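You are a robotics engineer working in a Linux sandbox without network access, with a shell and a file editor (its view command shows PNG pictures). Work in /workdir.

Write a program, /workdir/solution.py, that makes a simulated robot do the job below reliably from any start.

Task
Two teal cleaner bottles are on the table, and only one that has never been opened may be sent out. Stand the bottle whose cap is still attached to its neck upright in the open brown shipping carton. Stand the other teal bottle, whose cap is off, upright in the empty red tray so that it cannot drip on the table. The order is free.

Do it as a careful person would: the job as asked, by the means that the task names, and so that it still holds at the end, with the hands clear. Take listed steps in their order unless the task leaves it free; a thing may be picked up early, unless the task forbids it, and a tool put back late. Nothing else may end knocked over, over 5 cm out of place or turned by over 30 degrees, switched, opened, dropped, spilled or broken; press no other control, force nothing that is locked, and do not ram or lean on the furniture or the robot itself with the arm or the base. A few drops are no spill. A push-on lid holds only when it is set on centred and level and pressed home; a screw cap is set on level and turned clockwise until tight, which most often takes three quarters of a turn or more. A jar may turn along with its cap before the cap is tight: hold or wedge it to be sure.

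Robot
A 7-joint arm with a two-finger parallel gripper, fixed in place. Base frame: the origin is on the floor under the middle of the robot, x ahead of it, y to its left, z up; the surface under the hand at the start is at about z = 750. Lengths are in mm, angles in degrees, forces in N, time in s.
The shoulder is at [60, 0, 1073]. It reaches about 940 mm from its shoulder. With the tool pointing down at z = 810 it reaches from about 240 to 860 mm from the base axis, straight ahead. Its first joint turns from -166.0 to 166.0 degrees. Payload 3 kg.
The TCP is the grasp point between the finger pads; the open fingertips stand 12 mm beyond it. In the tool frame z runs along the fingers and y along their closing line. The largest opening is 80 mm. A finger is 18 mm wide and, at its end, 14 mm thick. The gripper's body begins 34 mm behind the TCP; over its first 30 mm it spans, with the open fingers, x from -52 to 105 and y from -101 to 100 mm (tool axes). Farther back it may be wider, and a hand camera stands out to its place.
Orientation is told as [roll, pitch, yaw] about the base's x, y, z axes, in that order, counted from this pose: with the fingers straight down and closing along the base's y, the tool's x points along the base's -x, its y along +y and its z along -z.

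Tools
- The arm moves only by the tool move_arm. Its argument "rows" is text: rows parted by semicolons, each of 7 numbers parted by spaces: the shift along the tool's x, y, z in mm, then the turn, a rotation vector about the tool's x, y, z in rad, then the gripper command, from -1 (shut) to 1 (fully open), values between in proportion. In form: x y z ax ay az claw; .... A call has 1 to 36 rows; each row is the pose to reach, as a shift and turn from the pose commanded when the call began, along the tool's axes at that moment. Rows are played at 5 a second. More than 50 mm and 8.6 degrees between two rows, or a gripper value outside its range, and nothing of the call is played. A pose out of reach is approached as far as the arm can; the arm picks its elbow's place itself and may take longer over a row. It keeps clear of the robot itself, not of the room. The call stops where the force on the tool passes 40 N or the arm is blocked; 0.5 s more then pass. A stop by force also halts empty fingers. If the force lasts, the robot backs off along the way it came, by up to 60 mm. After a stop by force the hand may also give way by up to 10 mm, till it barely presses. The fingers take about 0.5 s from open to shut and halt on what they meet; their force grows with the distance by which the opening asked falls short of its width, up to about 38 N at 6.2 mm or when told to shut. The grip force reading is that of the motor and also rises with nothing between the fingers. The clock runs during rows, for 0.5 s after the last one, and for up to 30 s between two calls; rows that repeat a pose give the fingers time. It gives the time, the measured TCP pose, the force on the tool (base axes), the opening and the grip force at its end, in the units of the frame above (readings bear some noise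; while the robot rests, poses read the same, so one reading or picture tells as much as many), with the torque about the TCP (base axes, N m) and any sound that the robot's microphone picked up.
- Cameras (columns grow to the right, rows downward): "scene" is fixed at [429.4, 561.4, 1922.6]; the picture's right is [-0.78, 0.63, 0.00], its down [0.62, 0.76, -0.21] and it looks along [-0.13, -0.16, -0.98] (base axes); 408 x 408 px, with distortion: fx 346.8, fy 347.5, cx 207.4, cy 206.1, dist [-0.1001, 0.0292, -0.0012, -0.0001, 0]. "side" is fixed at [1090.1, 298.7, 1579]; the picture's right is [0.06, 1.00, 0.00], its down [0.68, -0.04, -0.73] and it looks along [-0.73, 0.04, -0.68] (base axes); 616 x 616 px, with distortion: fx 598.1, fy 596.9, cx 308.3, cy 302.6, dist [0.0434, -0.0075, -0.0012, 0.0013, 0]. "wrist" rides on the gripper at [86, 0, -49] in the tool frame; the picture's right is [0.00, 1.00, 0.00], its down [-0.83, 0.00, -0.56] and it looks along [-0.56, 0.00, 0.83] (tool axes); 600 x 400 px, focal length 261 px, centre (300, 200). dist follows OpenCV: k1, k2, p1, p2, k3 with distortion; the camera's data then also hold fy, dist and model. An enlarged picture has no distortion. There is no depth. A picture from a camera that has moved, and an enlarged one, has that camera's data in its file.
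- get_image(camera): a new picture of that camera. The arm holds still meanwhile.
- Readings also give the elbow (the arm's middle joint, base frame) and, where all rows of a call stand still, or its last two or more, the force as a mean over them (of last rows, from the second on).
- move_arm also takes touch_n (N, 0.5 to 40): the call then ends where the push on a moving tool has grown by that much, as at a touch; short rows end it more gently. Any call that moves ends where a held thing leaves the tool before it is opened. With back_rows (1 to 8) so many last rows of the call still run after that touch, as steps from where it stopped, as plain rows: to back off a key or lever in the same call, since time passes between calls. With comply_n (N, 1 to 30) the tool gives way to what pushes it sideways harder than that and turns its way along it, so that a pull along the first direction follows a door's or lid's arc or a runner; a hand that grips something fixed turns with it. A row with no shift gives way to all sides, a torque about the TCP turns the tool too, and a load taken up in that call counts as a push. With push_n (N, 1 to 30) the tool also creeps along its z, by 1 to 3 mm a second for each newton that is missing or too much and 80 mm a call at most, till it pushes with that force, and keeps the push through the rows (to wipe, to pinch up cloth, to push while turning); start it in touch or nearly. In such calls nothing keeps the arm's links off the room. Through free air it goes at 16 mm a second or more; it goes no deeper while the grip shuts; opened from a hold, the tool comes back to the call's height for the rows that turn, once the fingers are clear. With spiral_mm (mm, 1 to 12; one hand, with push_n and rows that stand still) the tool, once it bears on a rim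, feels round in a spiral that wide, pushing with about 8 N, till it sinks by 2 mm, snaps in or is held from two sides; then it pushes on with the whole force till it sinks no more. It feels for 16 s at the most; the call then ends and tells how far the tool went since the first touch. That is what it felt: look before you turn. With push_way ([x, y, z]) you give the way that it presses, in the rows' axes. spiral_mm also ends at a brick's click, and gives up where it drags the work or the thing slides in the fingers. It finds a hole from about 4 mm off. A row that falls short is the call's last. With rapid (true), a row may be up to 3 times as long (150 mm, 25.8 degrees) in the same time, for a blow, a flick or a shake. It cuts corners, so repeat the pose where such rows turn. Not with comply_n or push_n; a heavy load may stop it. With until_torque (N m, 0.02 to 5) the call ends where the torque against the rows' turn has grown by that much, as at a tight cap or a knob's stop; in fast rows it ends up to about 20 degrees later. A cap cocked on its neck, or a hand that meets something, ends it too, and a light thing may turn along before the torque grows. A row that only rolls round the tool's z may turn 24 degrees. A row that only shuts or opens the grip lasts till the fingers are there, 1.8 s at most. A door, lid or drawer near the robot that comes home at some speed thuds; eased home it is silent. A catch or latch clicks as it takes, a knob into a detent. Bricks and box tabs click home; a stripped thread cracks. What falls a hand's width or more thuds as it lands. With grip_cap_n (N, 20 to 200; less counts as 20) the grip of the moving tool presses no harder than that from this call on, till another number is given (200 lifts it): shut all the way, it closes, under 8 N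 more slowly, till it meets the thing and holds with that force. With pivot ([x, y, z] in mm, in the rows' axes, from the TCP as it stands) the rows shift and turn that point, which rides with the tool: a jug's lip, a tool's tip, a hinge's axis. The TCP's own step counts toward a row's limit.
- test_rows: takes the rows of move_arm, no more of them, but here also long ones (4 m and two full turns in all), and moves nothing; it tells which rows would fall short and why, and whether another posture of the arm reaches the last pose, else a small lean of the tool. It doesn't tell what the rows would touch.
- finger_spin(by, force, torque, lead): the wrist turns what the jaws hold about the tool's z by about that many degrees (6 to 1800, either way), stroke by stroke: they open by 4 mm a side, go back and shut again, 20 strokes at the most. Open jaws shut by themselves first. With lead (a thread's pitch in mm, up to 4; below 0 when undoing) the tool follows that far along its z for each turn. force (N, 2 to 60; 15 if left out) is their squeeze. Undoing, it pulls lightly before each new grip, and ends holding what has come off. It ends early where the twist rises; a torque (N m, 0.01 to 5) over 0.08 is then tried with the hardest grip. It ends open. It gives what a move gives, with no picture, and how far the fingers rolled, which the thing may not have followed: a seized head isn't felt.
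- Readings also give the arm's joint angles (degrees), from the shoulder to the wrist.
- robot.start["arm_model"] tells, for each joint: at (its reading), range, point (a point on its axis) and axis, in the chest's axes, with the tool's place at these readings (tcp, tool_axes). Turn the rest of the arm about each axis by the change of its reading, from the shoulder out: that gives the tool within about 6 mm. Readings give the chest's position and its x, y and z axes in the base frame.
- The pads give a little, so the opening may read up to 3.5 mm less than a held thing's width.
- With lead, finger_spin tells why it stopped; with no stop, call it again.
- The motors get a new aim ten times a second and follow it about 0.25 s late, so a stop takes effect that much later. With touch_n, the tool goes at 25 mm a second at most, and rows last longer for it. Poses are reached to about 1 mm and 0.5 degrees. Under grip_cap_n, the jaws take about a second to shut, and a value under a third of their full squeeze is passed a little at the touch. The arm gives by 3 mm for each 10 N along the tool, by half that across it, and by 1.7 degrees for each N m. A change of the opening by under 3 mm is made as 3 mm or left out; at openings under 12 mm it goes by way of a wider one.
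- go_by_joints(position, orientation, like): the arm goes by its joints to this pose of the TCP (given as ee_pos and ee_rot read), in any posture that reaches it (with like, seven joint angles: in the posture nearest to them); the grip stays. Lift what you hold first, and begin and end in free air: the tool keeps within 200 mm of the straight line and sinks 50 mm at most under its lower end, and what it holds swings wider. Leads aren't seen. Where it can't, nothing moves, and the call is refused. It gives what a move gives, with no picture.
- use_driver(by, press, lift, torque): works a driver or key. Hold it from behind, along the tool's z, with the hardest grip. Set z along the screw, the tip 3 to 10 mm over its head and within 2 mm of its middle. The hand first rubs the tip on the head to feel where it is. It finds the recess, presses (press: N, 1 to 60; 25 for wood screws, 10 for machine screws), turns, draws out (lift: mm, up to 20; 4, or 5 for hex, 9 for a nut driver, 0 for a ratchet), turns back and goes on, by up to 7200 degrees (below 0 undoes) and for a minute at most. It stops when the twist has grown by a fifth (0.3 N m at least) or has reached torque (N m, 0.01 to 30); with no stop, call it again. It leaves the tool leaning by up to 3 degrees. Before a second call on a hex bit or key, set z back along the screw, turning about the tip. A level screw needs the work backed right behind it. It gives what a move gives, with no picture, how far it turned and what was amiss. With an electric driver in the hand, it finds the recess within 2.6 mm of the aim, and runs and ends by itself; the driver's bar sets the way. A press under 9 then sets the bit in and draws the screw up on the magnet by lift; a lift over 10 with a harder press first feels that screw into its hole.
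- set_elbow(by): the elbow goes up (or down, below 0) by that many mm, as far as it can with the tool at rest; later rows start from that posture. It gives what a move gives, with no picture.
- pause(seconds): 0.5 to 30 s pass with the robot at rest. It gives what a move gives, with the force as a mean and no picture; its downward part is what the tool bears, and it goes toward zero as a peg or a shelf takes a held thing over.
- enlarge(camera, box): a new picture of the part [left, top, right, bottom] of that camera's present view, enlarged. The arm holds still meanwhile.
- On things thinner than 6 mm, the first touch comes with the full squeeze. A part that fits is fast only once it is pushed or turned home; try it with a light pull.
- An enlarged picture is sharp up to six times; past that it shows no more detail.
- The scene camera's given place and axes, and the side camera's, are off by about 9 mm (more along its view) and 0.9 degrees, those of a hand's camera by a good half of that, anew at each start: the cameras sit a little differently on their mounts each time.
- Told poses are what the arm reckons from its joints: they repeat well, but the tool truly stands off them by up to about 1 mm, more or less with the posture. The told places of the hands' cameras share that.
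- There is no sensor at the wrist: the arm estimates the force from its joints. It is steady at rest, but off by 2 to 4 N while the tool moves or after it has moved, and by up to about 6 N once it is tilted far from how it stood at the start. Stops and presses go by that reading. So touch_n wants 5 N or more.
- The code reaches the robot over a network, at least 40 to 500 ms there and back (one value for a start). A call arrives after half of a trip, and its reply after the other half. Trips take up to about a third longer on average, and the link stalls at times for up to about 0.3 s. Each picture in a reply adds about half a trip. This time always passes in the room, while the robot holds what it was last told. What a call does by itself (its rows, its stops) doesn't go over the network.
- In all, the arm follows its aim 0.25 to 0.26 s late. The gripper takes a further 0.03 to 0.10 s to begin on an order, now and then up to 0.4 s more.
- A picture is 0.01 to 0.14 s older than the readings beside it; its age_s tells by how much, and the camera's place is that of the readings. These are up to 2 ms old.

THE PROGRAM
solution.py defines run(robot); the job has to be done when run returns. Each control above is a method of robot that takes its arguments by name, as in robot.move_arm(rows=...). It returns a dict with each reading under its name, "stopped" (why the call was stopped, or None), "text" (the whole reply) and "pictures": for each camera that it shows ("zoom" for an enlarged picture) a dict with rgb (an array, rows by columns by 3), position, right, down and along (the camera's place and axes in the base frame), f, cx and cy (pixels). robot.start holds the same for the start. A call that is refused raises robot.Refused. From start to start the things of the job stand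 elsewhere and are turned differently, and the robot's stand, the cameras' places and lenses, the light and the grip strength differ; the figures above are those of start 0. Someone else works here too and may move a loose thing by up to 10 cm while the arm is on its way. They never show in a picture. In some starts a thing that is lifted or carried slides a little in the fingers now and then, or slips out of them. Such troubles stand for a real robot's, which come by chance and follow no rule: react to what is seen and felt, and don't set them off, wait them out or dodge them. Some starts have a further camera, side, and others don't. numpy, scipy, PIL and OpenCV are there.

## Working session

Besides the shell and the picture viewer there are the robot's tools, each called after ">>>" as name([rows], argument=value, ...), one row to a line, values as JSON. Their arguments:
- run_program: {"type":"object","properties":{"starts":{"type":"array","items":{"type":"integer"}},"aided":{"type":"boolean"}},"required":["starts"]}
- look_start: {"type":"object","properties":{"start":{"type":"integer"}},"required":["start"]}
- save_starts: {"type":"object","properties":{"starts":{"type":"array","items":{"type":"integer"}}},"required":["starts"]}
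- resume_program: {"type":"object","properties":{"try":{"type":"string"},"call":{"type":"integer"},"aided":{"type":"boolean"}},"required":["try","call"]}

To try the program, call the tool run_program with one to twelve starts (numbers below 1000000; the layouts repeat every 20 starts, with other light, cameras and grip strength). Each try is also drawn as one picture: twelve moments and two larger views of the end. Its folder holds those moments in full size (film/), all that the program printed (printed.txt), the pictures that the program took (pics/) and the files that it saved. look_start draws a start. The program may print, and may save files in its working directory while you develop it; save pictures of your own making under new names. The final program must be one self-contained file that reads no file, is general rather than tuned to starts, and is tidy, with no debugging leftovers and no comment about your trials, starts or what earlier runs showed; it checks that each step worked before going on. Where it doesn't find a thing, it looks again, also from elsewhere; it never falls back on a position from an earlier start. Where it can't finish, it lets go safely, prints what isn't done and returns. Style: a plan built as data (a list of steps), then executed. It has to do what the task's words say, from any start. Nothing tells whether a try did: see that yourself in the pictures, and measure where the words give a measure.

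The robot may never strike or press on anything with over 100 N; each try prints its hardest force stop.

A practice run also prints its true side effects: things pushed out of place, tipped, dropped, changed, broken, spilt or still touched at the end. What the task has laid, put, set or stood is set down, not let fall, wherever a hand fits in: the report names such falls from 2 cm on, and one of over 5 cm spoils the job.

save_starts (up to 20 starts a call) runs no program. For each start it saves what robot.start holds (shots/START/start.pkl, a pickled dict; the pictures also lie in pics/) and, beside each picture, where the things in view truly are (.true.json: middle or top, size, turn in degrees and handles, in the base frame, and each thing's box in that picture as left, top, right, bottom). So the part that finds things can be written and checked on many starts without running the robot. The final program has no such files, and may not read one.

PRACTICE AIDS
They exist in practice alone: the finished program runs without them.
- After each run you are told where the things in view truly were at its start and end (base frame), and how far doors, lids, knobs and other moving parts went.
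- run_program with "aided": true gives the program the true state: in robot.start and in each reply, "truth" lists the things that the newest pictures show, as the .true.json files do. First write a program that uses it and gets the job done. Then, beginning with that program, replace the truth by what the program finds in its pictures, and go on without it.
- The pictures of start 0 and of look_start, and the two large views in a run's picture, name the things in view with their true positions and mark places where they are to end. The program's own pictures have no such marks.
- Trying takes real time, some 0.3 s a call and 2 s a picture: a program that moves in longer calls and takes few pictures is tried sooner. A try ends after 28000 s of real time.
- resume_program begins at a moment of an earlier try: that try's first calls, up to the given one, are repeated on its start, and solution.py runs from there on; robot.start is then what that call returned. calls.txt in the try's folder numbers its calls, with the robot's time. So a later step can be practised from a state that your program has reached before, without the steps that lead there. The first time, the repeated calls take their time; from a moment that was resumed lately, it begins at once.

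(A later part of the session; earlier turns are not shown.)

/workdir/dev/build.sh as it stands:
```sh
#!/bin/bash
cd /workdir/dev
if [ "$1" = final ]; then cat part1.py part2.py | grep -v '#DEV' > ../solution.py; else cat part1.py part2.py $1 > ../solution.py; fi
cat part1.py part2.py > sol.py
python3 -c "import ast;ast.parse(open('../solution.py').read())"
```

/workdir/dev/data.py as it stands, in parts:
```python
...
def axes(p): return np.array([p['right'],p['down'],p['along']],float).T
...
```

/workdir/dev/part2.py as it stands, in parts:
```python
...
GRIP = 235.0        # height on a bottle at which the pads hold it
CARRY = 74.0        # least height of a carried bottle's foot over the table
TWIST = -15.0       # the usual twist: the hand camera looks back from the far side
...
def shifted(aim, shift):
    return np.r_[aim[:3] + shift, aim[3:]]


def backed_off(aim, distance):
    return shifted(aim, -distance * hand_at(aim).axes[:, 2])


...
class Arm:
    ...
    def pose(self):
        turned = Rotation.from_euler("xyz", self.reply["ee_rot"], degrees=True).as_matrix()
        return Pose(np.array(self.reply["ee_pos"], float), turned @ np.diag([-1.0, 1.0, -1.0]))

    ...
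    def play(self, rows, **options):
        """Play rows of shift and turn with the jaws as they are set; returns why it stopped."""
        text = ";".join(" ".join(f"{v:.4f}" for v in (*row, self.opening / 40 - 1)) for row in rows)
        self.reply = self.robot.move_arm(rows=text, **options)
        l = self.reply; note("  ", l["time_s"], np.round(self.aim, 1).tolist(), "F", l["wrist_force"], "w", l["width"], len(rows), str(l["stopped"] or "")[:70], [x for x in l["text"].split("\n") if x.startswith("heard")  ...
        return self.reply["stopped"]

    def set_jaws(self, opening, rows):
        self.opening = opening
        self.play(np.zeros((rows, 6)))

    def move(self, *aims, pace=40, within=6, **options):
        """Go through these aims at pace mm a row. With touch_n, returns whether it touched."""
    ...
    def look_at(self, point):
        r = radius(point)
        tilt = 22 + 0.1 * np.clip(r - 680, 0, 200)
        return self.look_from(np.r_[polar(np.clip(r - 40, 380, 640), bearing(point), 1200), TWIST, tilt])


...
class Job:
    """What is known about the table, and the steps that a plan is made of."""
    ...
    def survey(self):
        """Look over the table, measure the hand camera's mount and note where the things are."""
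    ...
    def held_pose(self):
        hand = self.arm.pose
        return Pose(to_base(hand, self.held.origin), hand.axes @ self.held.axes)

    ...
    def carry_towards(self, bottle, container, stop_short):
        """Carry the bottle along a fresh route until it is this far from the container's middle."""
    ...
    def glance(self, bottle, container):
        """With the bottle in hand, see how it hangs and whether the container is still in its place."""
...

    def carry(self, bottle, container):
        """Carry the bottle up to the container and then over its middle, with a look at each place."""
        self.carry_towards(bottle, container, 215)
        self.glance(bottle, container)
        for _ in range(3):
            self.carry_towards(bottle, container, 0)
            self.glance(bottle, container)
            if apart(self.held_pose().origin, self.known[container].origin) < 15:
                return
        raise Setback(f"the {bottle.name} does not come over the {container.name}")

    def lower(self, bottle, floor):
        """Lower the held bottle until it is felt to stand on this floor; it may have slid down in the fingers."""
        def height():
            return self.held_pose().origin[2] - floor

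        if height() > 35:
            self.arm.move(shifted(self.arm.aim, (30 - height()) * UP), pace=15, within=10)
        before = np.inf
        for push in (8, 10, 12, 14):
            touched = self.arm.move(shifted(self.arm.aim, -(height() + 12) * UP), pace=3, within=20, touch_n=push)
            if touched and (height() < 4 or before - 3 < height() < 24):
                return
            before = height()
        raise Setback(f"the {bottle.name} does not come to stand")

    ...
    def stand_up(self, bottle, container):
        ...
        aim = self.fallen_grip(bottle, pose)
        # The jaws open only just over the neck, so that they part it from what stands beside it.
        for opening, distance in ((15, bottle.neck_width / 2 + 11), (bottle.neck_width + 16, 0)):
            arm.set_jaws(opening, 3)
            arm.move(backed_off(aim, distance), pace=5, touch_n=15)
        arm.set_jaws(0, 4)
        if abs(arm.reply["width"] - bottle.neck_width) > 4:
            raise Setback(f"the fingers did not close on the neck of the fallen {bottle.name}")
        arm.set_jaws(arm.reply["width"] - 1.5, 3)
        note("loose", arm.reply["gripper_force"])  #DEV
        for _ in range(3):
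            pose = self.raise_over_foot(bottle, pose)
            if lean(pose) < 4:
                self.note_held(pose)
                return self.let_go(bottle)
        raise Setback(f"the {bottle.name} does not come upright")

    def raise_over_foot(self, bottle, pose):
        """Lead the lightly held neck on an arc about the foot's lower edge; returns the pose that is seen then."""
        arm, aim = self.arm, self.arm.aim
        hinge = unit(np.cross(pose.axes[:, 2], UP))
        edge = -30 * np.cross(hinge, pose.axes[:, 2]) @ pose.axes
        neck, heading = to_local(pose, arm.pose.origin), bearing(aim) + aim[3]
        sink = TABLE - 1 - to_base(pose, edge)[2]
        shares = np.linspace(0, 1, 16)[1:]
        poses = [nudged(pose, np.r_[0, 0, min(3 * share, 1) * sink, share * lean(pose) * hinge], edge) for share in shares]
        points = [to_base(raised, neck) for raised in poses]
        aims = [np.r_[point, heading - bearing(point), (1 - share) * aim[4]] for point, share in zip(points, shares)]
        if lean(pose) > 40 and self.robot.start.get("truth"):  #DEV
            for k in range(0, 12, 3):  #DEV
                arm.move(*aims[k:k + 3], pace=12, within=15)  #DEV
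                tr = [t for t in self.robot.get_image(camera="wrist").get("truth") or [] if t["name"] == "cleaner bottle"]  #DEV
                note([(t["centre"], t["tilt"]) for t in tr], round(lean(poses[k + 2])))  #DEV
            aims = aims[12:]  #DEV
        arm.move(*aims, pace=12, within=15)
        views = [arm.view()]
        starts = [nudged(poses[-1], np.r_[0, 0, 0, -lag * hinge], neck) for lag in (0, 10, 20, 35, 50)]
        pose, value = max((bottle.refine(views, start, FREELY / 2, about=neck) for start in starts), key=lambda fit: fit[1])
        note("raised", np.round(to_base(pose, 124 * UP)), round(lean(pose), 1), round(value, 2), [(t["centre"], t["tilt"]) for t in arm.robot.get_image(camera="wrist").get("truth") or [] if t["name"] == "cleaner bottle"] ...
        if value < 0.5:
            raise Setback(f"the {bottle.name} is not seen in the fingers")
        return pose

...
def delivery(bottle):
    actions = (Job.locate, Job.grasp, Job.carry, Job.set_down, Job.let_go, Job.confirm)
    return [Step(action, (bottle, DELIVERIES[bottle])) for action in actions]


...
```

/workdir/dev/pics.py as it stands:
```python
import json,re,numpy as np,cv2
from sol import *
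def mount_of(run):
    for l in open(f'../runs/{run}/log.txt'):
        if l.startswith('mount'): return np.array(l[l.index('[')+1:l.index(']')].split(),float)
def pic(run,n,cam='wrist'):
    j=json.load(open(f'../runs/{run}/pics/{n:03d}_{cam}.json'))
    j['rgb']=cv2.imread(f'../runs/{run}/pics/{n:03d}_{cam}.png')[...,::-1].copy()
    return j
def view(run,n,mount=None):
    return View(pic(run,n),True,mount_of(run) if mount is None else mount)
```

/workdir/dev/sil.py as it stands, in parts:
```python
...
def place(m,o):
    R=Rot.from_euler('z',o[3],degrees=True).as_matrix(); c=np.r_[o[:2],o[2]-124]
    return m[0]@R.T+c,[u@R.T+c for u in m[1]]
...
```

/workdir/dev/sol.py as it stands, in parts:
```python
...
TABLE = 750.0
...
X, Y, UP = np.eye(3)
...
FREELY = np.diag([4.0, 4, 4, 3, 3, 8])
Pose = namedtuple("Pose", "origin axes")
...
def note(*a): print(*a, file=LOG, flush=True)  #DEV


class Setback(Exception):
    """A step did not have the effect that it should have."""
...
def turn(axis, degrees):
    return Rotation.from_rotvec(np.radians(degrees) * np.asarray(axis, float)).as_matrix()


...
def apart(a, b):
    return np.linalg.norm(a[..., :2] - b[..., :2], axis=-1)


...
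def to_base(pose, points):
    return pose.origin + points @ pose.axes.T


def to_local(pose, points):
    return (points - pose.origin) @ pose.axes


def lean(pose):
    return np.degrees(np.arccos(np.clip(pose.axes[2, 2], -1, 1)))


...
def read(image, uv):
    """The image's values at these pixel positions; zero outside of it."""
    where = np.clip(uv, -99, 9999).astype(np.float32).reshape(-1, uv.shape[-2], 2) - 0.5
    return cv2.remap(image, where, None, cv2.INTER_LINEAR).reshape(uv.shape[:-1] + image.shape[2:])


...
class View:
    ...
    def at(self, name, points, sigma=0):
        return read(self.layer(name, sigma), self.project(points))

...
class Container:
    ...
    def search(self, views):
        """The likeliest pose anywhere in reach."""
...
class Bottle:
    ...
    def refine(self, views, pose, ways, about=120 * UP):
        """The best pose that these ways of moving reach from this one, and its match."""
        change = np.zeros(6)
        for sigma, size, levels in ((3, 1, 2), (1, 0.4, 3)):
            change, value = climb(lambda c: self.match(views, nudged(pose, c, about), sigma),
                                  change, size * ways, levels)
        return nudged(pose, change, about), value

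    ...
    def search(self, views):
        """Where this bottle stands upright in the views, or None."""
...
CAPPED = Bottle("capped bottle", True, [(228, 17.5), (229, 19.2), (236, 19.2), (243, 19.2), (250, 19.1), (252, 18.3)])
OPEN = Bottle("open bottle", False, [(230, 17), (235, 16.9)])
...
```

```bash
cd /workdir/runs; d=$(ls -d 0* | tail -1); grep -A28 "^loose" $d/log.txt | cut -c1-170
```

```text
loose 7.7
   134.8 [466.1, 627.2, 855.1, -22.2, -0.2] F [1.9, -1.8, 1.5] w 34.2 8  
[([450.0, 437.0, 874.0], 0), ([380.0, 569.0, 816.0], 72)] 71
   137.2 [432.3, 604.0, 914.8, -23.6, -0.2] F [2.4, 0.3, 0.5] w 34.2 8  
[([450.0, 437.0, 874.0], 0), ([359.0, 554.0, 847.0], 53)] 53
   139.6 [383.6, 570.4, 957.5, -25.6, -0.2] F [1.8, 0.8, -0.7] w 33.8 8  
[([450.0, 437.0, 874.0], 0), ([329.0, 534.0, 866.0], 34)] 36
   142.1 [327.3, 531.7, 980.6, -28.4, -0.2] F [2.5, -2.1, 1.3] w 33.8 8  
[([450.0, 437.0, 874.0], 0), ([297.0, 511.0, 876.0], 15)] 18
   144.5 [266.8, 490.5, 983.8, -32.7, 0.5] F [3.2, -0.4, 7.6] w 33.8 8  
raised [264. 488. 876.] 4.7 1.16 [([450.0, 437.0, 874.0], 0), ([262.0, 487.0, 875.0], 4)]
   146.5 [282.1, 500.1, 980.1, -31.6, -0.1] F [0.8, 0.6, 6.8] w 33.8 3  
raised [272. 492. 875.] 0.3 0.94 [([450.0, 437.0, 874.0], 0), ([270.0, 492.0, 874.0], 0)]
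   149.1 [281.7, 500.1, 979.9, -31.7, -0.1] F [2.5, -0.7, 1.0] w 39.5 4  
   150.3 [281.7, 500.1, 979.9, -31.7, -0.1] F [2.7, -0.6, 1.0] w 79.4 2  
let go [-13.8  -0.   -6. ] 1.01
   152.4 [283.2, 499.9, 1048.0, -31.5, -0.1] F [1.3, 1.8, 1.1] w 79.4 6  
   153.8 [283.9, 499.5, 1129.8, -31.5, -0.1] F [0.8, -1.0, 1.9] w 79.4 4  
   155.6 [256.0, 456.7, 1199.4, -14.9, 21.9] F [-0.3, -1.9, 1.8] w 79.4 6  
open bottle [271.1 491.4 750. ] -52 0.0 match 1.58 shade 0.04
```

```bash
cd /workdir/dev; python3 - <<'E'
s=open('part2.py').read()
a=s.index("    def carry(self, bottle, container):"); b=s.index("    def lower(self")
s=s[:a]+'''    def lift(self, bottle, container):
        """Lift the bottle gently and straight up, and see that it has come along."""
        self.trail.append(shifted(self.trail[0], CARRY * UP))
        self.arm.move(self.trail[-1], pace=8)
        self.glance(bottle, container)

    def carry(self, bottle, container):
        """Carry the bottle up to the container and then over its middle, with a look at each place."""
        def way_left():
            return apart(self.held_pose().origin, self.known[container].origin)

        if way_left() > 280:
            self.carry_towards(bottle, container, 215)
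            self.glance(bottle, container)
        for _ in range(3):
            self.carry_towards(bottle, container, 0)
            self.glance(bottle, container)
            if way_left() < 15:
                return
        raise Setback(f"the {bottle.name} does not come over the {container.name}")

'''+s[b:]
s=s.replace("Job.grasp, Job.carry,","Job.grasp, Job.lift, Job.carry,")
s=s.replace('arm.reply["width"] - 1.5, 3)','arm.reply["width"] - 2.2, 3)').replace("sink = TABLE - 1 - to_base","sink = TABLE - to_base")
open('part2.py','w').write(s)
E
cat > exp15.py <<'E'


def truth_of(robot, near, cam="wrist"):
    tr = robot.get_image(camera=cam).get("truth") or []
    bs = [t for t in tr if t["name"] == "cleaner bottle" and np.hypot(t["centre"][0] - near[0], t["centre"][1] - near[1]) < 60]
    return bs[0] if bs else None

def run(robot):
    job = Job(robot); arm = job.arm
    job.survey()
    for bottle, tilt in ((OPEN, 25), (CAPPED, 0)):
        p = job.known[bottle].origin[:2]
        arm.look_at(job.known[bottle].origin)
        t = truth_of(robot, p)
        for k in range(30 if bottle is OPEN else 14):
            if not t: break
            p = np.array(t["centre"][:2], float)
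            aim = np.r_[p, 985, TWIST, tilt]
            arm.move(backed_off(aim, 40), aim, pace=30)
            arm.set_jaws(0, 3)
            z0, w = arm.pose.origin[2], arm.reply["width"]
            roll = np.degrees(arm.pose.axes[2, 1])
            stop = arm.play([[*to_local(arm.pose, arm.pose.origin + 7.4 * min(i, 10) * UP), 0, 0, 0] for i in range(1, 12)])
            h, w2 = arm.pose.origin[2] - z0, arm.reply["width"]
            lost, slide = bool(stop) or w2 < 25, -1
            if not lost:
                t2 = truth_of(robot, p)
                slide = 874 + h - t2["centre"][2] if t2 else 99
                lost = slide > 30
                if not lost:
                    stop = arm.play([[*to_local(arm.pose, arm.pose.origin - (h - slide) * min(i, 5) / 5 * UP), 0, 0, 0] for i in range(1, 7)])
                    lost = bool(stop) and arm.reply["width"] < 25
            if lost:
                arm.set_jaws(80, 8)
            else:
                arm.set_jaws(w + 6, 3); arm.set_jaws(80, 2)
            t2 = truth_of(robot, p)
            bad = not t2 or t2["tilt"] > 10 or t2["centre"][2] < 860
            note(f"RES {bottle.name[:4]} lost {int(lost)} h {h:.0f} slide {slide:.0f} roll {roll:.2f} w {w} {w2}", "TOPPLED" if bad else np.round(np.array(t2["centre"][:2]) - p))
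            if bad: break
            t = t2
        arm.move(backed_off(arm.aim, 60), within=50)
E
./build.sh exp15.py
```

```text
(no output)
```

>>> run_program(starts=[0,3,4,7,12,21], aided=true)

```text
start 0: the program ran to its end; ended at 227 s after 140 calls; force stops 0; side effects: floor cleaner tipped; floor cleaner on the floor; floor cleaner was dropped, not set down; picture: runs/036_start0/film.png
truly, at the start (base frame, mm): cleaner bottle middle [471.0, 427.0, 874.0], turned -37.0 degrees; shipping carton top [620.0, 190.0, 752.0], turned 161.0 degrees; cleaner bottle middle [355.0, 526.0, 874.0], turned 119.0 degrees; outgoing post tray top [89.0, 710.0, 752.0], turned 26.0 degrees; lid middle [471.0, 427.0, 989.0], turned -37.0 degrees; shipping carton front flap middle [654.0, 291.0, 891.0], turned to 115.0 degrees (shut 0.0, open 130.0); shipping carton back flap middle [586.0, 89.0, 891.0], turned to 115.0 degrees (shut 0.0, open 130.0); shipping carton middle [620.0, 190.0, 800.0], turned 161.0 degrees; paper roll middle [474.0, 622.0, 778.0], turned -135.0 degrees; report middle [629.0, 516.0, 760.0], turned -133.0 degrees; report middle [629.0, 516.0, 753.0], turned -135.0 degrees
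truly, at the end (base frame, mm): cleaner bottle middle [460.0, 441.0, 874.0], turned -45.0 degrees; shipping carton top [620.0, 190.0, 752.0], turned 161.0 degrees; cleaner bottle middle [561.0, -18.0, 31.0], turned 146.0 degrees; outgoing post tray top [89.0, 710.0, 752.0], turned 26.0 degrees; lid middle [460.0, 441.0, 989.0], turned -45.0 degrees; shipping carton front flap middle [654.0, 291.0, 891.0], turned to 115.0 degrees (shut 0.0, open 130.0); paper roll middle [474.0, 622.0, 778.0], turned -135.0 degrees; report middle [629.0, 516.0, 760.0], turned -133.0 degrees; report middle [629.0, 516.0, 753.0], turned -135.0 degrees; staple strip middle [417.0, 686.0, 755.0], turned -45.0 degrees; lid middle [318.0, 672.0, 762.0], turned -135.0 degrees; shipping carton middle [620.0, 190.0, 800.0], turned 161.0 degrees; shipping carton back flap middle [586.0, 89.0, 891.0], turned to 115.0 degrees (shut 0.0, open 130.0); rubber stamp middle [785.0, 431.0, 786.0], turned -45.0 degrees; ink pad middle [764.0, 325.0, 756.0], turned -45.0 degrees; heavy stapler lever middle [638.0, 829.0, 954.0], turned to -0.0 degrees (shut 0.0, open 32.0)
truly, parts that move: shipping carton front flap turns from 0 (shut) to 130 (open) degrees: 115 at the start, 115 to 115 on the way, 115 at the end; shipping carton back flap turns from 0 (shut) to 130 (open) degrees: 115 at the start, 115 to 115 on the way, 115 at the end; heavy stapler lever turns from 0 (shut) to 32 (open) degrees: -0 at the start, -0 to -0 on the way, -0 at the end

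start 3: the program ran to its end; ended at 490 s after 348 calls; force stops 0; side effects: none; picture: runs/036_start3/film.png
truly, at the start (base frame, mm): cleaner bottle middle [313.0, 414.0, 874.0], turned -33.0 degrees; shipping carton top [600.0, 188.0, 752.0], turned 34.0 degrees; cleaner bottle middle [343.0, 586.0, 874.0], turned -58.0 degrees; outgoing post tray top [80.0, 752.0, 752.0], turned -132.0 degrees; lid middle [313.0, 414.0, 989.0], turned -33.0 degrees; shipping carton back flap middle [541.0, 276.0, 891.0], turned to 115.0 degrees (shut 0.0, open 130.0); shipping carton middle [600.0, 187.0, 800.0], turned 34.0 degrees; paper roll middle [438.0, 658.0, 778.0], turned -135.0 degrees; report middle [594.0, 552.0, 760.0], turned -133.0 degrees; report middle [594.0, 552.0, 753.0], turned -135.0 degrees; shipping carton front flap middle [660.0, 99.0, 891.0], turned to 115.0 degrees (shut 0.0, open 130.0); lid middle [283.0, 707.0, 762.0], turned -135.0 degrees
truly, at the end (base frame, mm): cleaner bottle middle [309.0, 416.0, 874.0], turned -33.0 degrees; shipping carton top [600.0, 188.0, 752.0], turned 34.0 degrees; cleaner bottle middle [331.0, 558.0, 874.0], turned -56.0 degrees; outgoing post tray top [80.0, 752.0, 752.0], turned -132.0 degrees; lid middle [309.0, 416.0, 989.0], turned -33.0 degrees; shipping carton back flap middle [541.0, 276.0, 891.0], turned to 115.0 degrees (shut 0.0, open 130.0); paper roll middle [438.0, 658.0, 778.0], turned -135.0 degrees; lid middle [283.0, 707.0, 762.0], turned -135.0 degrees; report middle [594.0, 552.0, 760.0], turned -133.0 degrees; staple strip middle [382.0, 721.0, 755.0], turned -45.0 degrees; report middle [594.0, 552.0, 753.0], turned -135.0 degrees
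truly, parts that move: shipping carton back flap turns from 0 (shut) to 130 (open) degrees: 115 at the start, 115 to 115 on the way, 115 at the end; shipping carton front flap turns from 0 (shut) to 130 (open) degrees: 115 at the start, 115 to 115 on the way, 115 at the end; heavy stapler lever turns from 0 (shut) to 32 (open) degrees: -0 at the start, -0 to -0 on the way, -0 at the end

start 4: the program crashed; ended at 142 s after 89 calls; force stops 0; side effects: none; picture: runs/036_start4/film.png
truly, at the start (base frame, mm): cleaner bottle middle [479.0, 416.0, 874.0], turned -13.0 degrees; shipping carton top [684.0, 282.0, 752.0], turned -56.0 degrees; cleaner bottle middle [371.0, 650.0, 874.0], turned 155.0 degrees; outgoing post tray top [188.0, 769.0, 752.0], turned -39.0 degrees
truly, at the end (base frame, mm): cleaner bottle middle [479.0, 416.0, 874.0], turned -13.0 degrees; shipping carton top [684.0, 282.0, 752.0], turned -56.0 degrees; cleaner bottle middle [373.0, 641.0, 874.0], turned 154.0 degrees; outgoing post tray top [188.0, 769.0, 752.0], turned -39.0 degrees; lid middle [353.0, 778.0, 762.0], turned -135.0 degrees; lid middle [479.0, 416.0, 989.0], turned -13.0 degrees; paper roll middle [509.0, 728.0, 778.0], turned -135.0 degrees; staple strip middle [452.0, 792.0, 755.0], turned -45.0 degrees; outgoing post tray middle [188.0, 769.0, 775.0], turned -129.0 degrees; pencil middle [435.0, 895.0, 753.0], turned -45.0 degrees; pencil middle [418.0, 911.0, 753.0], turned -45.0 degrees; report middle [665.0, 622.0, 760.0], turned -133.0 degrees; pencil middle [401.0, 928.0, 753.0], turned -45.0 degrees; report middle [665.0, 622.0, 753.0], turned -135.0 degrees; pencil middle [384.0, 945.0, 753.0], turned -45.0 degrees; label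 cassette middle [318.0, 983.0, 774.0], turned -45.0 degrees
truly, parts that move: shipping carton front flap turns from 0 (shut) to 130 (open) degrees: 115 at the start, 115 to 115 on the way, 115 at the end; heavy stapler lever turns from 0 (shut) to 32 (open) degrees: -0 at the start, -0 to -0 on the way, -0 at the end
Traceback (most recent call last):
  File "solution.py", line 1030, in run
    arm.move(backed_off(aim, 40), aim, pace=30)
    ~~~~~~~~^^^^^^^^^^^^^^^^^^^^^^^^^^^^^^^^^^^
  File "solution.py", line 562, in move
    raise Setback("the arm fell short of its aim")
<run_path>.Setback: the arm fell short of its aim

start 7: the program ran to its end; ended at 571 s after 324 calls; force stops 0; side effects: floor cleaner tipped; floor cleaner on the floor; floor cleaner/cap is still touched; picture: runs/036_start7/film.png
truly, at the start (base frame, mm): cleaner bottle middle [441.0, 431.0, 874.0], turned 142.0 degrees; shipping carton top [605.0, 305.0, 752.0], turned 41.0 degrees; cleaner bottle middle [515.0, 506.0, 874.0], turned -33.0 degrees; outgoing post tray top [156.0, 689.0, 752.0], turned -39.0 degrees; lid middle [441.0, 431.0, 989.0], turned 142.0 degrees; shipping carton back flap middle [535.0, 386.0, 891.0], turned to 115.0 degrees (shut 0.0, open 130.0); shipping carton front flap middle [676.0, 225.0, 891.0], turned to 115.0 degrees (shut 0.0, open 130.0); shipping carton middle [605.0, 305.0, 800.0], turned 41.0 degrees
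truly, at the end (base frame, mm): cleaner bottle middle [210.0, 108.0, 92.0], turned 137.0 degrees; shipping carton top [605.0, 305.0, 752.0], turned 41.0 degrees; cleaner bottle middle [483.0, 494.0, 874.0], turned -42.0 degrees; outgoing post tray top [156.0, 689.0, 752.0], turned -39.0 degrees; shipping carton back flap middle [535.0, 386.0, 891.0], turned to 115.0 degrees (shut 0.0, open 130.0); shipping carton front flap middle [676.0, 225.0, 891.0], turned to 115.0 degrees (shut 0.0, open 130.0); shipping carton middle [605.0, 305.0, 800.0], turned 41.0 degrees; paper roll middle [509.0, 658.0, 778.0], turned -135.0 degrees; report middle [665.0, 552.0, 760.0], turned -133.0 degrees; report middle [665.0, 552.0, 753.0], turned -135.0 degrees
truly, parts that move: shipping carton back flap turns from 0 (shut) to 130 (open) degrees: 115 at the start, 115 to 115 on the way, 115 at the end; shipping carton front flap turns from 0 (shut) to 130 (open) degrees: 115 at the start, 115 to 115 on the way, 115 at the end; heavy stapler lever turns from 0 (shut) to 32 (open) degrees: -0 at the start, -0 to -0 on the way, -0 at the end

start 12: the program ran to its end; ended at 479 s after 342 calls; force stops 0; side effects: none; picture: runs/036_start12/film.png
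truly, at the start (base frame, mm): cleaner bottle middle [414.0, 402.0, 874.0], turned 94.0 degrees; shipping carton top [583.0, 255.0, 752.0], turned 131.0 degrees; cleaner bottle middle [326.0, 531.0, 874.0], turned 76.0 degrees; outgoing post tray top [54.0, 825.0, 752.0], turned 176.0 degrees; lid middle [414.0, 402.0, 989.0], turned 94.0 degrees
truly, at the end (base frame, mm): cleaner bottle middle [410.0, 406.0, 874.0], turned 92.0 degrees; shipping carton top [583.0, 255.0, 752.0], turned 131.0 degrees; cleaner bottle middle [279.0, 496.0, 874.0], turned 65.0 degrees; outgoing post tray top [54.0, 825.0, 752.0], turned 176.0 degrees; lid middle [410.0, 406.0, 989.0], turned 92.0 degrees; shipping carton back flap middle [503.0, 185.0, 891.0], turned to 115.0 degrees (shut 0.0, open 130.0); shipping carton front flap middle [664.0, 325.0, 891.0], turned to 115.0 degrees (shut 0.0, open 130.0); shipping carton middle [583.0, 255.0, 800.0], turned 131.0 degrees; paper roll middle [509.0, 658.0, 778.0], turned -135.0 degrees; report middle [665.0, 552.0, 760.0], turned -133.0 degrees; report middle [665.0, 552.0, 753.0], turned -135.0 degrees; lid middle [354.0, 707.0, 762.0], turned -135.0 degrees; staple strip middle [453.0, 721.0, 755.0], turned -45.0 degrees
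truly, parts that move: shipping carton back flap turns from 0 (shut) to 130 (open) degrees: 115 at the start, 115 to 115 on the way, 115 at the end; shipping carton front flap turns from 0 (shut) to 130 (open) degrees: 115 at the start, 115 to 115 on the way, 115 at the end

start 21: the program ran to its end; ended at 294 s after 216 calls; force stops 0; side effects: floor cleaner tipped; picture: runs/036_start21/film.png
truly, at the start (base frame, mm): cleaner bottle middle [558.0, 426.0, 874.0], turned 37.0 degrees; shipping carton top [656.0, 228.0, 752.0], turned -73.0 degrees; cleaner bottle middle [434.0, 605.0, 874.0], turned -33.0 degrees; outgoing post tray top [113.0, 769.0, 752.0], turned -4.0 degrees; lid middle [558.0, 426.0, 989.0], turned 37.0 degrees; lid middle [354.0, 707.0, 762.0], turned -135.0 degrees; outgoing post tray middle [113.0, 769.0, 775.0], turned -94.0 degrees; paper roll middle [509.0, 658.0, 778.0], turned -135.0 degrees; staple strip middle [453.0, 721.0, 755.0], turned -45.0 degrees
truly, at the end (base frame, mm): cleaner bottle middle [556.0, 431.0, 874.0], turned 37.0 degrees; shipping carton top [656.0, 228.0, 752.0], turned -73.0 degrees; cleaner bottle middle [336.0, 470.0, 781.0], turned -46.0 degrees; outgoing post tray top [113.0, 769.0, 752.0], turned -4.0 degrees; lid middle [556.0, 431.0, 989.0], turned 37.0 degrees; shipping carton front flap middle [554.0, 197.0, 891.0], turned to 115.0 degrees (shut 0.0, open 130.0); shipping carton back flap middle [758.0, 259.0, 891.0], turned to 115.0 degrees (shut 0.0, open 130.0); report middle [665.0, 552.0, 760.0], turned -133.0 degrees; report middle [665.0, 552.0, 753.0], turned -135.0 degrees; shipping carton middle [656.0, 228.0, 800.0], turned -73.0 degrees; paper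 roll middle [509.0, 658.0, 778.0], turned -135.0 degrees; rubber stamp middle [820.0, 467.0, 786.0], turned -45.0 degrees; ink pad middle [799.0, 361.0, 756.0], turned -45.0 degrees; rubber stamp middle [873.0, 414.0, 786.0], turned -45.0 degrees; staple strip middle [453.0, 721.0, 755.0], turned -45.0 degrees; adding machine zero key middle [905.0, 479.0, 781.0], slid to -0.0 (shut 0.0, open 3.0)
truly, parts that move: shipping carton front flap turns from 0 (shut) to 130 (open) degrees: 115 at the start, 115 to 115 on the way, 115 at the end; shipping carton back flap turns from 0 (shut) to 130 (open) degrees: 115 at the start, 115 to 115 on the way, 115 at the end; heavy stapler lever turns from 0 (shut) to 32 (open) degrees: -0 at the start, -0 to -0 on the way, -0 at the end; adding machine zero key slides from 0 (shut) to 3 (open) mm: -0 at the start, -0 to -0 on the way, -0 at the end
```

```bash
cd /workdir/runs; for d in 036_*; do echo $d open $(grep -c "RES open" $d/log.txt) capp $(grep -c "RES capp" $d/log.txt); grep RES $d/log.txt | grep -E "lost 1|TOPP|slide ([3-9]|[1-9][0-9]) " | cut -c5-90; done
```

```text
036_start0 open 3 capp 14
open lost 0 h 74 slide 4 roll -0.18 w 33.8 32.8 [-1.  1.]
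open lost 1 h 75 slide -1 roll 0.09 w 34.2 0.0 TOPPLED
capp lost 1 h 49 slide -1 roll 0.10 w 39.4 0.0 [-1.  3.]
capp lost 1 h 45 slide -1 roll -0.40 w 39.4 0.0 [-1. -2.]
capp lost 0 h 74 slide 21 roll -0.10 w 39.2 38.2 [-5.  7.]
capp lost 1 h 68 slide -1 roll 0.00 w 38.8 0.0 [-2.  3.]
036_start12 open 30 capp 14
open lost 0 h 74 slide 23 roll 0.18 w 34.5 33.4 [-1. -1.]
open lost 0 h 74 slide 4 roll -0.00 w 34.1 33.0 [-1. -1.]
open lost 1 h 64 slide -1 roll -0.27 w 35.4 0.0 [ 2. -1.]
open lost 1 h 51 slide -1 roll 0.36 w 33.7 0.0 [-4. -1.]
open lost 0 h 74 slide 19 roll -0.09 w 33.9 32.8 [-1.  0.]
open lost 1 h 47 slide -1 roll 0.09 w 33.4 0.0 [-5.  3.]
open lost 1 h 45 slide -1 roll -0.27 w 33.4 0.0 [-4. -1.]
open lost 0 h 75 slide 5 roll -0.18 w 33.7 32.8 [-2. -1.]
open lost 1 h 42 slide -1 roll 0.00 w 33.9 0.0 [-4.  2.]
open lost 1 h 48 slide -1 roll 0.00 w 33.9 0.0 [ 0. -1.]
capp lost 1 h 62 slide -1 roll 0.00 w 39.6 0.0 [1. 1.]
capp lost 1 h 70 slide -1 roll 0.00 w 39.4 0.0 [-3.  3.]
capp lost 1 h 45 slide -1 roll 0.00 w 39.4 0.0 [-1.  1.]
036_start21 open 13 capp 14
open lost 1 h 49 slide -1 roll 0.00 w 34.0 0.0 [0. 1.]
open lost 1 h 51 slide -1 roll 0.09 w 33.8 0.0 [ 2. -3.]
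open lost 0 h 74 slide 19 roll -0.36 w 34.4 32.8 [ 3. -3.]
open lost 1 h 74 slide -0 roll 0.00 w 33.8 33.8 [-1.  0.]
open lost 1 h 75 slide -1 roll -0.27 w 34.0 0.0 TOPPLED
capp lost 1 h 55 slide -1 roll -0.10 w 39.6 0.0 [-1.  1.]
capp lost 1 h 42 slide -1 roll 0.00 w 39.6 0.0 [-1.  1.]
036_start3 open 30 capp 14
open lost 1 h 40 slide -1 roll 0.09 w 33.8 0.0 [ 1. -1.]
open lost 1 h 59 slide -1 roll 0.00 w 33.5 0.0 [0. 0.]
open lost 0 h 74 slide 22 roll -0.00 w 33.5 32.7 [ 1. -3.]
open lost 1 h 53 slide -1 roll 0.09 w 33.8 0.0 [ 2. -1.]
open lost 1 h 62 slide -1 roll 0.36 w 33.5 0.0 [0. 1.]
open lost 0 h 74 slide 22 roll -0.09 w 33.5 32.4 [4. 1.]
open lost 1 h 62 slide -1 roll 0.09 w 33.8 0.0 [-1.  1.]
open lost 1 h 62 slide -1 roll 0.09 w 33.5 0.0 [ 0. -2.]
open lost 0 h 74 slide 21 roll 0.18 w 33.5 32.7 [-1.  1.]
open lost 1 h 39 slide -1 roll 0.09 w 33.5 0.0 [ 0. -1.]
capp lost 0 h 74 slide 7 roll 0.00 w 38.6 38.6 [0. 0.]
capp lost 0 h 74 slide 7 roll -0.00 w 38.6 38.6 [-1.  0.]
capp lost 0 h 74 slide 7 roll -0.30 w 38.6 38.9 [ 0. -2.]
capp lost 0 h 74 slide 7 roll -0.00 w 38.6 38.6 [-1.  0.]
036_start4 open 10 capp 0
open lost 0 h 74 slide 23 roll -0.18 w 33.6 32.5 [ 0. -1.]
open lost 1 h 47 slide -1 roll -0.36 w 33.7 0.0 [0. 1.]
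open lost 0 h 74 slide 22 roll 0.18 w 34.0 32.3 [ 3. -2.]
036_start7 open 30 capp 11
open lost 1 h 39 slide -1 roll 0.00 w 34.4 0.0 [-3.  2.]
open lost 0 h 74 slide 24 roll 0.09 w 34.3 32.5 [-3.  0.]
open lost 0 h 73 slide 25 roll 0.18 w 33.8 32.2 [-1. -1.]
open lost 0 h 74 slide 25 roll 0.18 w 33.6 32.3 [ 0. -1.]
open lost 1 h 64 slide -1 roll -0.18 w 33.7 0.0 [-1.  3.]
open lost 1 h 58 slide -1 roll -0.36 w 33.7 0.0 [ 1. -5.]
open lost 0 h 74 slide 26 roll -0.09 w 33.8 32.2 [-2.  2.]
open lost 1 h 64 slide -1 roll -0.09 w 33.6 0.0 [0. 0.]
open lost 1 h 47 slide -1 roll 0.18 w 33.8 0.0 [-1.  0.]
capp lost 1 h 50 slide -1 roll -0.20 w 39.2 0.0 [-2.  0.]
capp lost 1 h 74 slide -1 roll 0.00 w 39.1 0.0 TOPPLED
```

```bash
cd /workdir/dev; sed -i 's/aim = np.r_\[p, 985, TWIST, tilt\]/aim = np.r_[p, 973 if bottle is OPEN else 972, TWIST, tilt]/; s/arm.move(backed_off(aim, 40), aim, pace=30)/arm.move(backed_off(aim, 50), aim, pace=20)/; s/range(30 if bottle is OPEN else 14)/range(20 if bottle is OPEN else 14)/' exp15.py; ./build.sh exp15.py
```

```text
(no output)
```

>>> run_program(starts=[0,3,12], aided=true)

```text
start 0: the program ran to its end; ended at 446 s after 274 calls; force stops 1, the hardest at 40 N; side effects: none; picture: runs/037_start0/film.png
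truly, at the start (base frame, mm): cleaner bottle middle [471.0, 427.0, 874.0], turned -37.0 degrees; shipping carton top [620.0, 190.0, 752.0], turned 161.0 degrees; cleaner bottle middle [355.0, 526.0, 874.0], turned 119.0 degrees; outgoing post tray top [89.0, 710.0, 752.0], turned 26.0 degrees; lid middle [471.0, 427.0, 989.0], turned -37.0 degrees; shipping carton front flap middle [654.0, 291.0, 891.0], turned to 115.0 degrees (shut 0.0, open 130.0); shipping carton back flap middle [586.0, 89.0, 891.0], turned to 115.0 degrees (shut 0.0, open 130.0); shipping carton middle [620.0, 190.0, 800.0], turned 161.0 degrees; paper roll middle [474.0, 622.0, 778.0], turned -135.0 degrees; report middle [629.0, 516.0, 760.0], turned -133.0 degrees; report middle [629.0, 516.0, 753.0], turned -135.0 degrees
truly, at the end (base frame, mm): cleaner bottle middle [451.0, 427.0, 874.0], turned -43.0 degrees; shipping carton top [620.0, 190.0, 752.0], turned 161.0 degrees; cleaner bottle middle [333.0, 521.0, 874.0], turned 123.0 degrees; outgoing post tray top [89.0, 710.0, 752.0], turned 26.0 degrees; lid middle [451.0, 427.0, 989.0], turned -43.0 degrees; shipping carton front flap middle [654.0, 291.0, 891.0], turned to 115.0 degrees (shut 0.0, open 130.0); paper roll middle [474.0, 622.0, 778.0], turned -135.0 degrees; report middle [629.0, 516.0, 760.0], turned -133.0 degrees; report middle [629.0, 516.0, 753.0], turned -135.0 degrees; staple strip middle [417.0, 686.0, 755.0], turned -45.0 degrees; shipping carton middle [620.0, 190.0, 800.0], turned 161.0 degrees; lid middle [318.0, 672.0, 762.0], turned -135.0 degrees; shipping carton back flap middle [586.0, 89.0, 891.0], turned to 115.0 degrees (shut 0.0, open 130.0); rubber stamp middle [785.0, 431.0, 786.0], turned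 -45.0 degrees; ink pad middle [764.0, 325.0, 756.0], turned -45.0 degrees
truly, parts that move: shipping carton front flap turns from 0 (shut) to 130 (open) degrees: 115 at the start, 115 to 115 on the way, 115 at the end; shipping carton back flap turns from 0 (shut) to 130 (open) degrees: 115 at the start, 115 to 115 on the way, 115 at the end; heavy stapler lever turns from 0 (shut) to 32 (open) degrees: -0 at the start, -0 to -0 on the way, -0 at the end

start 3: the program crashed; ended at 136 s after 86 calls; force stops 0; side effects: floor cleaner is still touched; picture: runs/037_start3/film.png
truly, at the start (base frame, mm): cleaner bottle middle [313.0, 414.0, 874.0], turned -33.0 degrees; shipping carton top [600.0, 188.0, 752.0], turned 34.0 degrees; cleaner bottle middle [343.0, 586.0, 874.0], turned -58.0 degrees; outgoing post tray top [80.0, 752.0, 752.0], turned -132.0 degrees; lid middle [313.0, 414.0, 989.0], turned -33.0 degrees; shipping carton back flap middle [541.0, 276.0, 891.0], turned to 115.0 degrees (shut 0.0, open 130.0); shipping carton middle [600.0, 187.0, 800.0], turned 34.0 degrees; paper roll middle [438.0, 658.0, 778.0], turned -135.0 degrees; report middle [594.0, 552.0, 760.0], turned -133.0 degrees; report middle [594.0, 552.0, 753.0], turned -135.0 degrees; shipping carton front flap middle [660.0, 99.0, 891.0], turned to 115.0 degrees (shut 0.0, open 130.0); lid middle [283.0, 707.0, 762.0], turned -135.0 degrees
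truly, at the end (base frame, mm): cleaner bottle middle [313.0, 414.0, 874.0], turned -33.0 degrees; shipping carton top [600.0, 188.0, 752.0], turned 34.0 degrees; cleaner bottle middle [332.0, 582.0, 874.0], turned -55.0 degrees; outgoing post tray top [80.0, 752.0, 752.0], turned -132.0 degrees; lid middle [313.0, 414.0, 989.0], turned -33.0 degrees; paper roll middle [438.0, 658.0, 778.0], turned -135.0 degrees; lid middle [283.0, 707.0, 762.0], turned -135.0 degrees; staple strip middle [382.0, 721.0, 755.0], turned -45.0 degrees; pencil middle [364.0, 824.0, 753.0], turned -45.0 degrees; pencil middle [347.0, 841.0, 753.0], turned -45.0 degrees; report middle [594.0, 552.0, 760.0], turned -133.0 degrees; report middle [594.0, 552.0, 753.0], turned -135.0 degrees; pencil middle [330.0, 858.0, 753.0], turned -45.0 degrees; pencil middle [313.0, 875.0, 753.0], turned -45.0 degrees; outgoing post tray middle [80.0, 752.0, 775.0], turned 138.0 degrees; shipping carton back flap middle [541.0, 276.0, 891.0], turned to 115.0 degrees (shut 0.0, open 130.0)
truly, parts that move: shipping carton back flap turns from 0 (shut) to 130 (open) degrees: 115 at the start, 115 to 115 on the way, 115 at the end; shipping carton front flap turns from 0 (shut) to 130 (open) degrees: 115 at the start, 115 to 115 on the way, 115 at the end; heavy stapler lever turns from 0 (shut) to 32 (open) degrees: -0 at the start, -0 to -0 on the way, -0 at the end
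Traceback (most recent call last):
  File "solution.py", line 1030, in run
    arm.move(backed_off(aim, 50), aim, pace=20)
    ~~~~~~~~^^^^^^^^^^^^^^^^^^^^^^^^^^^^^^^^^^^
  File "solution.py", line 562, in move
    raise Setback("the arm fell short of its aim")
<run_path>.Setback: the arm fell short of its aim

start 12: the program ran to its end; ended at 88 s after 56 calls; force stops 0; side effects: floor cleaner tipped; floor cleaner tipped; open carton was pushed out of place; picture: runs/037_start12/film.png
truly, at the start (base frame, mm): cleaner bottle middle [414.0, 402.0, 874.0], turned 94.0 degrees; shipping carton top [583.0, 255.0, 752.0], turned 131.0 degrees; cleaner bottle middle [326.0, 531.0, 874.0], turned 76.0 degrees; outgoing post tray top [54.0, 825.0, 752.0], turned 176.0 degrees; lid middle [414.0, 402.0, 989.0], turned 94.0 degrees
truly, at the end (base frame, mm): cleaner bottle middle [565.0, 386.0, 781.0], turned 90.0 degrees; shipping carton top [685.0, 208.0, 752.0], turned 97.0 degrees; cleaner bottle middle [431.0, 504.0, 781.0], turned 80.0 degrees; outgoing post tray top [54.0, 825.0, 752.0], turned 176.0 degrees
truly, parts that move: shipping carton back flap turns from 0 (shut) to 130 (open) degrees: 115 at the start, 115 to 117.9 on the way, 117.9 at the end; shipping carton front flap turns from 0 (shut) to 130 (open) degrees: 115 at the start, 115 to 115 on the way, 115 at the end
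```

```bash
cd /workdir/runs; for d in 037_*; do echo $d open $(grep -c "RES open" $d/log.txt) capp $(grep -c "RES capp" $d/log.txt); grep RES $d/log.txt | grep -E "lost 1|TOPP|slide ([3-9]|[1-9][0-9]) " | cut -c5-90; done; grep RES 037_start3/log.txt | sed -n '1,3p;21,23p'
```

```text
037_start0 open 20 capp 14
open lost 0 h 67 slide 20 roll -0.09 w 35.6 32.8 [-3.  2.]
open lost 0 h 66 slide 26 roll -0.09 w 35.6 32.6 [1. 1.]
open lost 0 h 64 slide 3 roll -0.00 w 38.4 35.6 [-2. -1.]
open lost 0 h 67 slide 21 roll 0.00 w 35.8 32.8 [-1.  0.]
open lost 1 h 55 slide -1 roll 0.18 w 35.8 0.0 [2. 0.]
open lost 0 h 64 slide 23 roll -0.27 w 36.2 32.8 [-3. -1.]
open lost 1 h 48 slide -1 roll 0.00 w 35.6 0.0 [ 4. -2.]
open lost 0 h 67 slide 19 roll 0.00 w 35.6 32.8 [-1.  0.]
capp lost 1 h 53 slide -1 roll -0.10 w 38.8 0.0 [-5. -5.]
capp lost 0 h 70 slide 18 roll -0.10 w 38.8 38.8 [-1.  0.]
capp lost 1 h 10 slide -1 roll 0.10 w 38.8 41.0 [-5.  6.]
capp lost 1 h 70 slide -1 roll 0.10 w 38.8 0.0 [-4.  3.]
capp lost 0 h 70 slide 18 roll 0.00 w 38.8 39.0 [  3. -11.]
037_start12 open 6 capp 0
open lost 0 h 74 slide 6 roll 0.09 w 39.6 35.6 [-2. -3.]
open lost 1 h 49 slide -1 roll 0.00 w 39.4 0.0 [-5. -6.]
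open lost 1 h 56 slide -1 roll 0.00 w 39.4 0.0 [2. 1.]
open lost 0 h 74 slide 7 roll 0.09 w 39.6 36.3 [-1. -1.]
open lost 1 h 70 slide -1 roll 0.27 w 39.6 0.0 TOPPLED
037_start3 open 10 capp 0
open lost 0 h 68 slide 3 roll -0.18 w 35.9 34.6 [ 1. -1.]
open lost 1 h 63 slide -1 roll -0.54 w 35.9 0.0 [-4.  3.]
open lost 1 h 63 slide -1 roll -0.09 w 35.6 0.0 [1. 1.]
RES open lost 0 h 68 slide 3 roll -0.18 w 35.9 34.6 [ 1. -1.]
RES open lost 1 h 63 slide -1 roll -0.54 w 35.9 0.0 [-4.  3.]
RES open lost 1 h 63 slide -1 roll -0.09 w 35.6 0.0 [1. 1.]
```

```bash
cd /workdir/dev; cat > ts.py <<'E'
import glob,re,sol
from pics import *
sol.note=lambda *a:None
def hand_of(p):
    R=np.array([p['right'],p['down'],p['along']]).T
    C=np.array([[0,1,0],[-0.829,0,-0.559],[-0.559,0,0.829]]).T
    A=R@C.T
    return Pose(np.array(p['position'])-A@np.array([86,0,-49.]),A)
for run in ('036_start0','036_start3','036_start12','036_start7'):
    L=open(f'../runs/{run}/log.txt').read().split('\n')
    yaw={b:float(re.search(r'\] (-?\d+) ',[l for l in L if l.startswith(b.name)][-1]).group(1)) for b in (CAPPED,OPEN)}
    res=[l.split() for l in L if l.startswith('RES') and not ('slide -1 ' in l and 'lost 1' in l)]
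    ns=[n for n in sorted(int(f.split('/')[-1].split('_')[0]) for f in glob.glob(f'../runs/{run}/pics/*wrist.png')) if 1050<hand_of(pic(run,n)).origin[2]<1066 and n>0]
    ns=[n for n in ns if (view(run,n).at('teal',to_base(hand_of(pic(run,n)),np.array([[[0,0,20.]]])))>0.5).all()]
    out=[]
    for n in ns:
        h=hand_of(pic(run,n)); b=OPEN if h.axes[2,2]>-0.95 else CAPPED
        v=view(run,n); nom=Pose(h.origin-235*UP,turn(UP,yaw[b]))
        pose,val=max((b.refine([v],Pose(nom.origin-s*UP,nom.axes),FREELY/2,about=GRIP*UP) for s in (0,11,22)),key=lambda f:f[1])
        out.append(f"{b.name[0]}{(to_base(nom,GRIP*UP)-to_base(pose,GRIP*UP))[2]:.0f}/{lean(pose):.0f}/{val:.1f}")
    print(run,' '.join(out)); print('   true',' '.join(r[1][0]+r[7] for r in res))
E
python3 ts.py
```

```text
036_start0 o3/0/1.2 c0/0/1.1 c-1/0/1.1 c1/0/1.1 c0/0/1.1 c0/0/1.0 c0/0/1.0 c20/1/1.1 c-0/0/1.0 c-0/0/1.1 c-0/0/1.0 c-0/1/1.0
   true o4 o-0 c0 c-0 c-0 c-0 c0 c0 c21 c0 c0 c0 c0
036_start3 o-0/0/1.2 o0/0/1.1 o0/0/1.1 o0/1/1.1 o0/1/1.2 o-0/0/1.1 o-1/1/1.1 o0/0/1.1 o-0/0/1.1 o21/1/1.4 o-0/1/1.2 o22/1/1.4 o-0/1/1.2 o0/0/1.2 o-3/1/1.2 o22/0/1.5 o0/0/1.2 o-0/0/1.2 o0/0/1.1 c7/1/1.0 c0/1/1.1 c7/0/1.0 c-0/0/1.1 c-0/1/1.1 c-0/1/1.0 c9/2/1.0 c0/0/1.1 c0/1/1.1 c8/1/1.0 c0/1/0.9 c0/1/1.0 c-1/1/1.0 c0/0/1.1
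   true o-1 o0 o-0 o0 o-0 o-0 o-0 o0 o0 o-0 o22 o1 o-0 o22 o-0 o-1 o0 o-0 o21 o-0 o0 o-1 o0 c7 c0 c7 c-0 c-0 c0 c7 c-0 c0 c7 c1 c-0 c-1 c-0
036_start12 o22/1/1.5 o3/2/1.2 o-0/1/1.2 o0/1/1.2 o0/1/1.2 o-2/2/1.2 o-0/1/1.2 o5/2/1.3 o1/3/1.2 o-0/2/1.2 o18/1/1.4 o-0/3/1.1 o0/2/1.2 o0/2/1.2 o0/2/1.2 o2/3/1.2 o2/3/1.2 o1/2/1.2 o5/2/1.3 o0/2/1.2 o1/3/1.2 o1/2/1.2 o1/2/1.2 o0/2/1.2 c-1/0/0.9 c-1/0/0.9 c-1/0/0.9 c-1/0/0.9 c-1/0/0.9 c-1/0/0.9 c-2/1/0.9 c-1/0/0.9 c-1/1/0.9 c-1/1/0.9 c-1/1/0.9
   true o23 o2 o0 o0 o0 o1 o-0 o4 o0 o-0 o19 o1 o-0 o0 o0 o1 o0 o-0 o5 o0 o-0 o-0 o0 o0 c0 c0 c0 c-0 c0 c-0 c-0 c0 c-0 c0 c0
036_start7 o1/0/1.2 o24/1/1.4 o0/1/1.1 o0/0/1.2 o0/1/1.2 o-1/0/1.2 o25/0/1.4 o-0/0/1.2 o-1/0/1.2 o25/0/1.4 o-1/0/1.2 o-5/1/1.2 o-0/0/1.2 o-5/0/1.2 o25/1/1.4 o-1/0/1.2 o-1/0/1.1 o-0/1/1.2 o-0/0/1.2 o-1/0/1.2 o0/0/1.2 o-4/1/1.2 o-1/0/1.2 o-3/1/1.2 c-1/0/0.8 c1/0/0.9 c1/0/0.9 c0/0/0.8 c-0/0/0.8 c1/0/0.9 c0/0/0.8 c0/0/0.8 c1/0/0.9
   true o-0 o24 o0 o1 o-0 o0 o25 o-0 o0 o25 o0 o-0 o0 o0 o26 o0 o0 o-0 o0 o0 o-0 o-1 o-0 o-0 o-0 c0 c0 c-0 c0 c-0 c0 c1 c-0 c1
```

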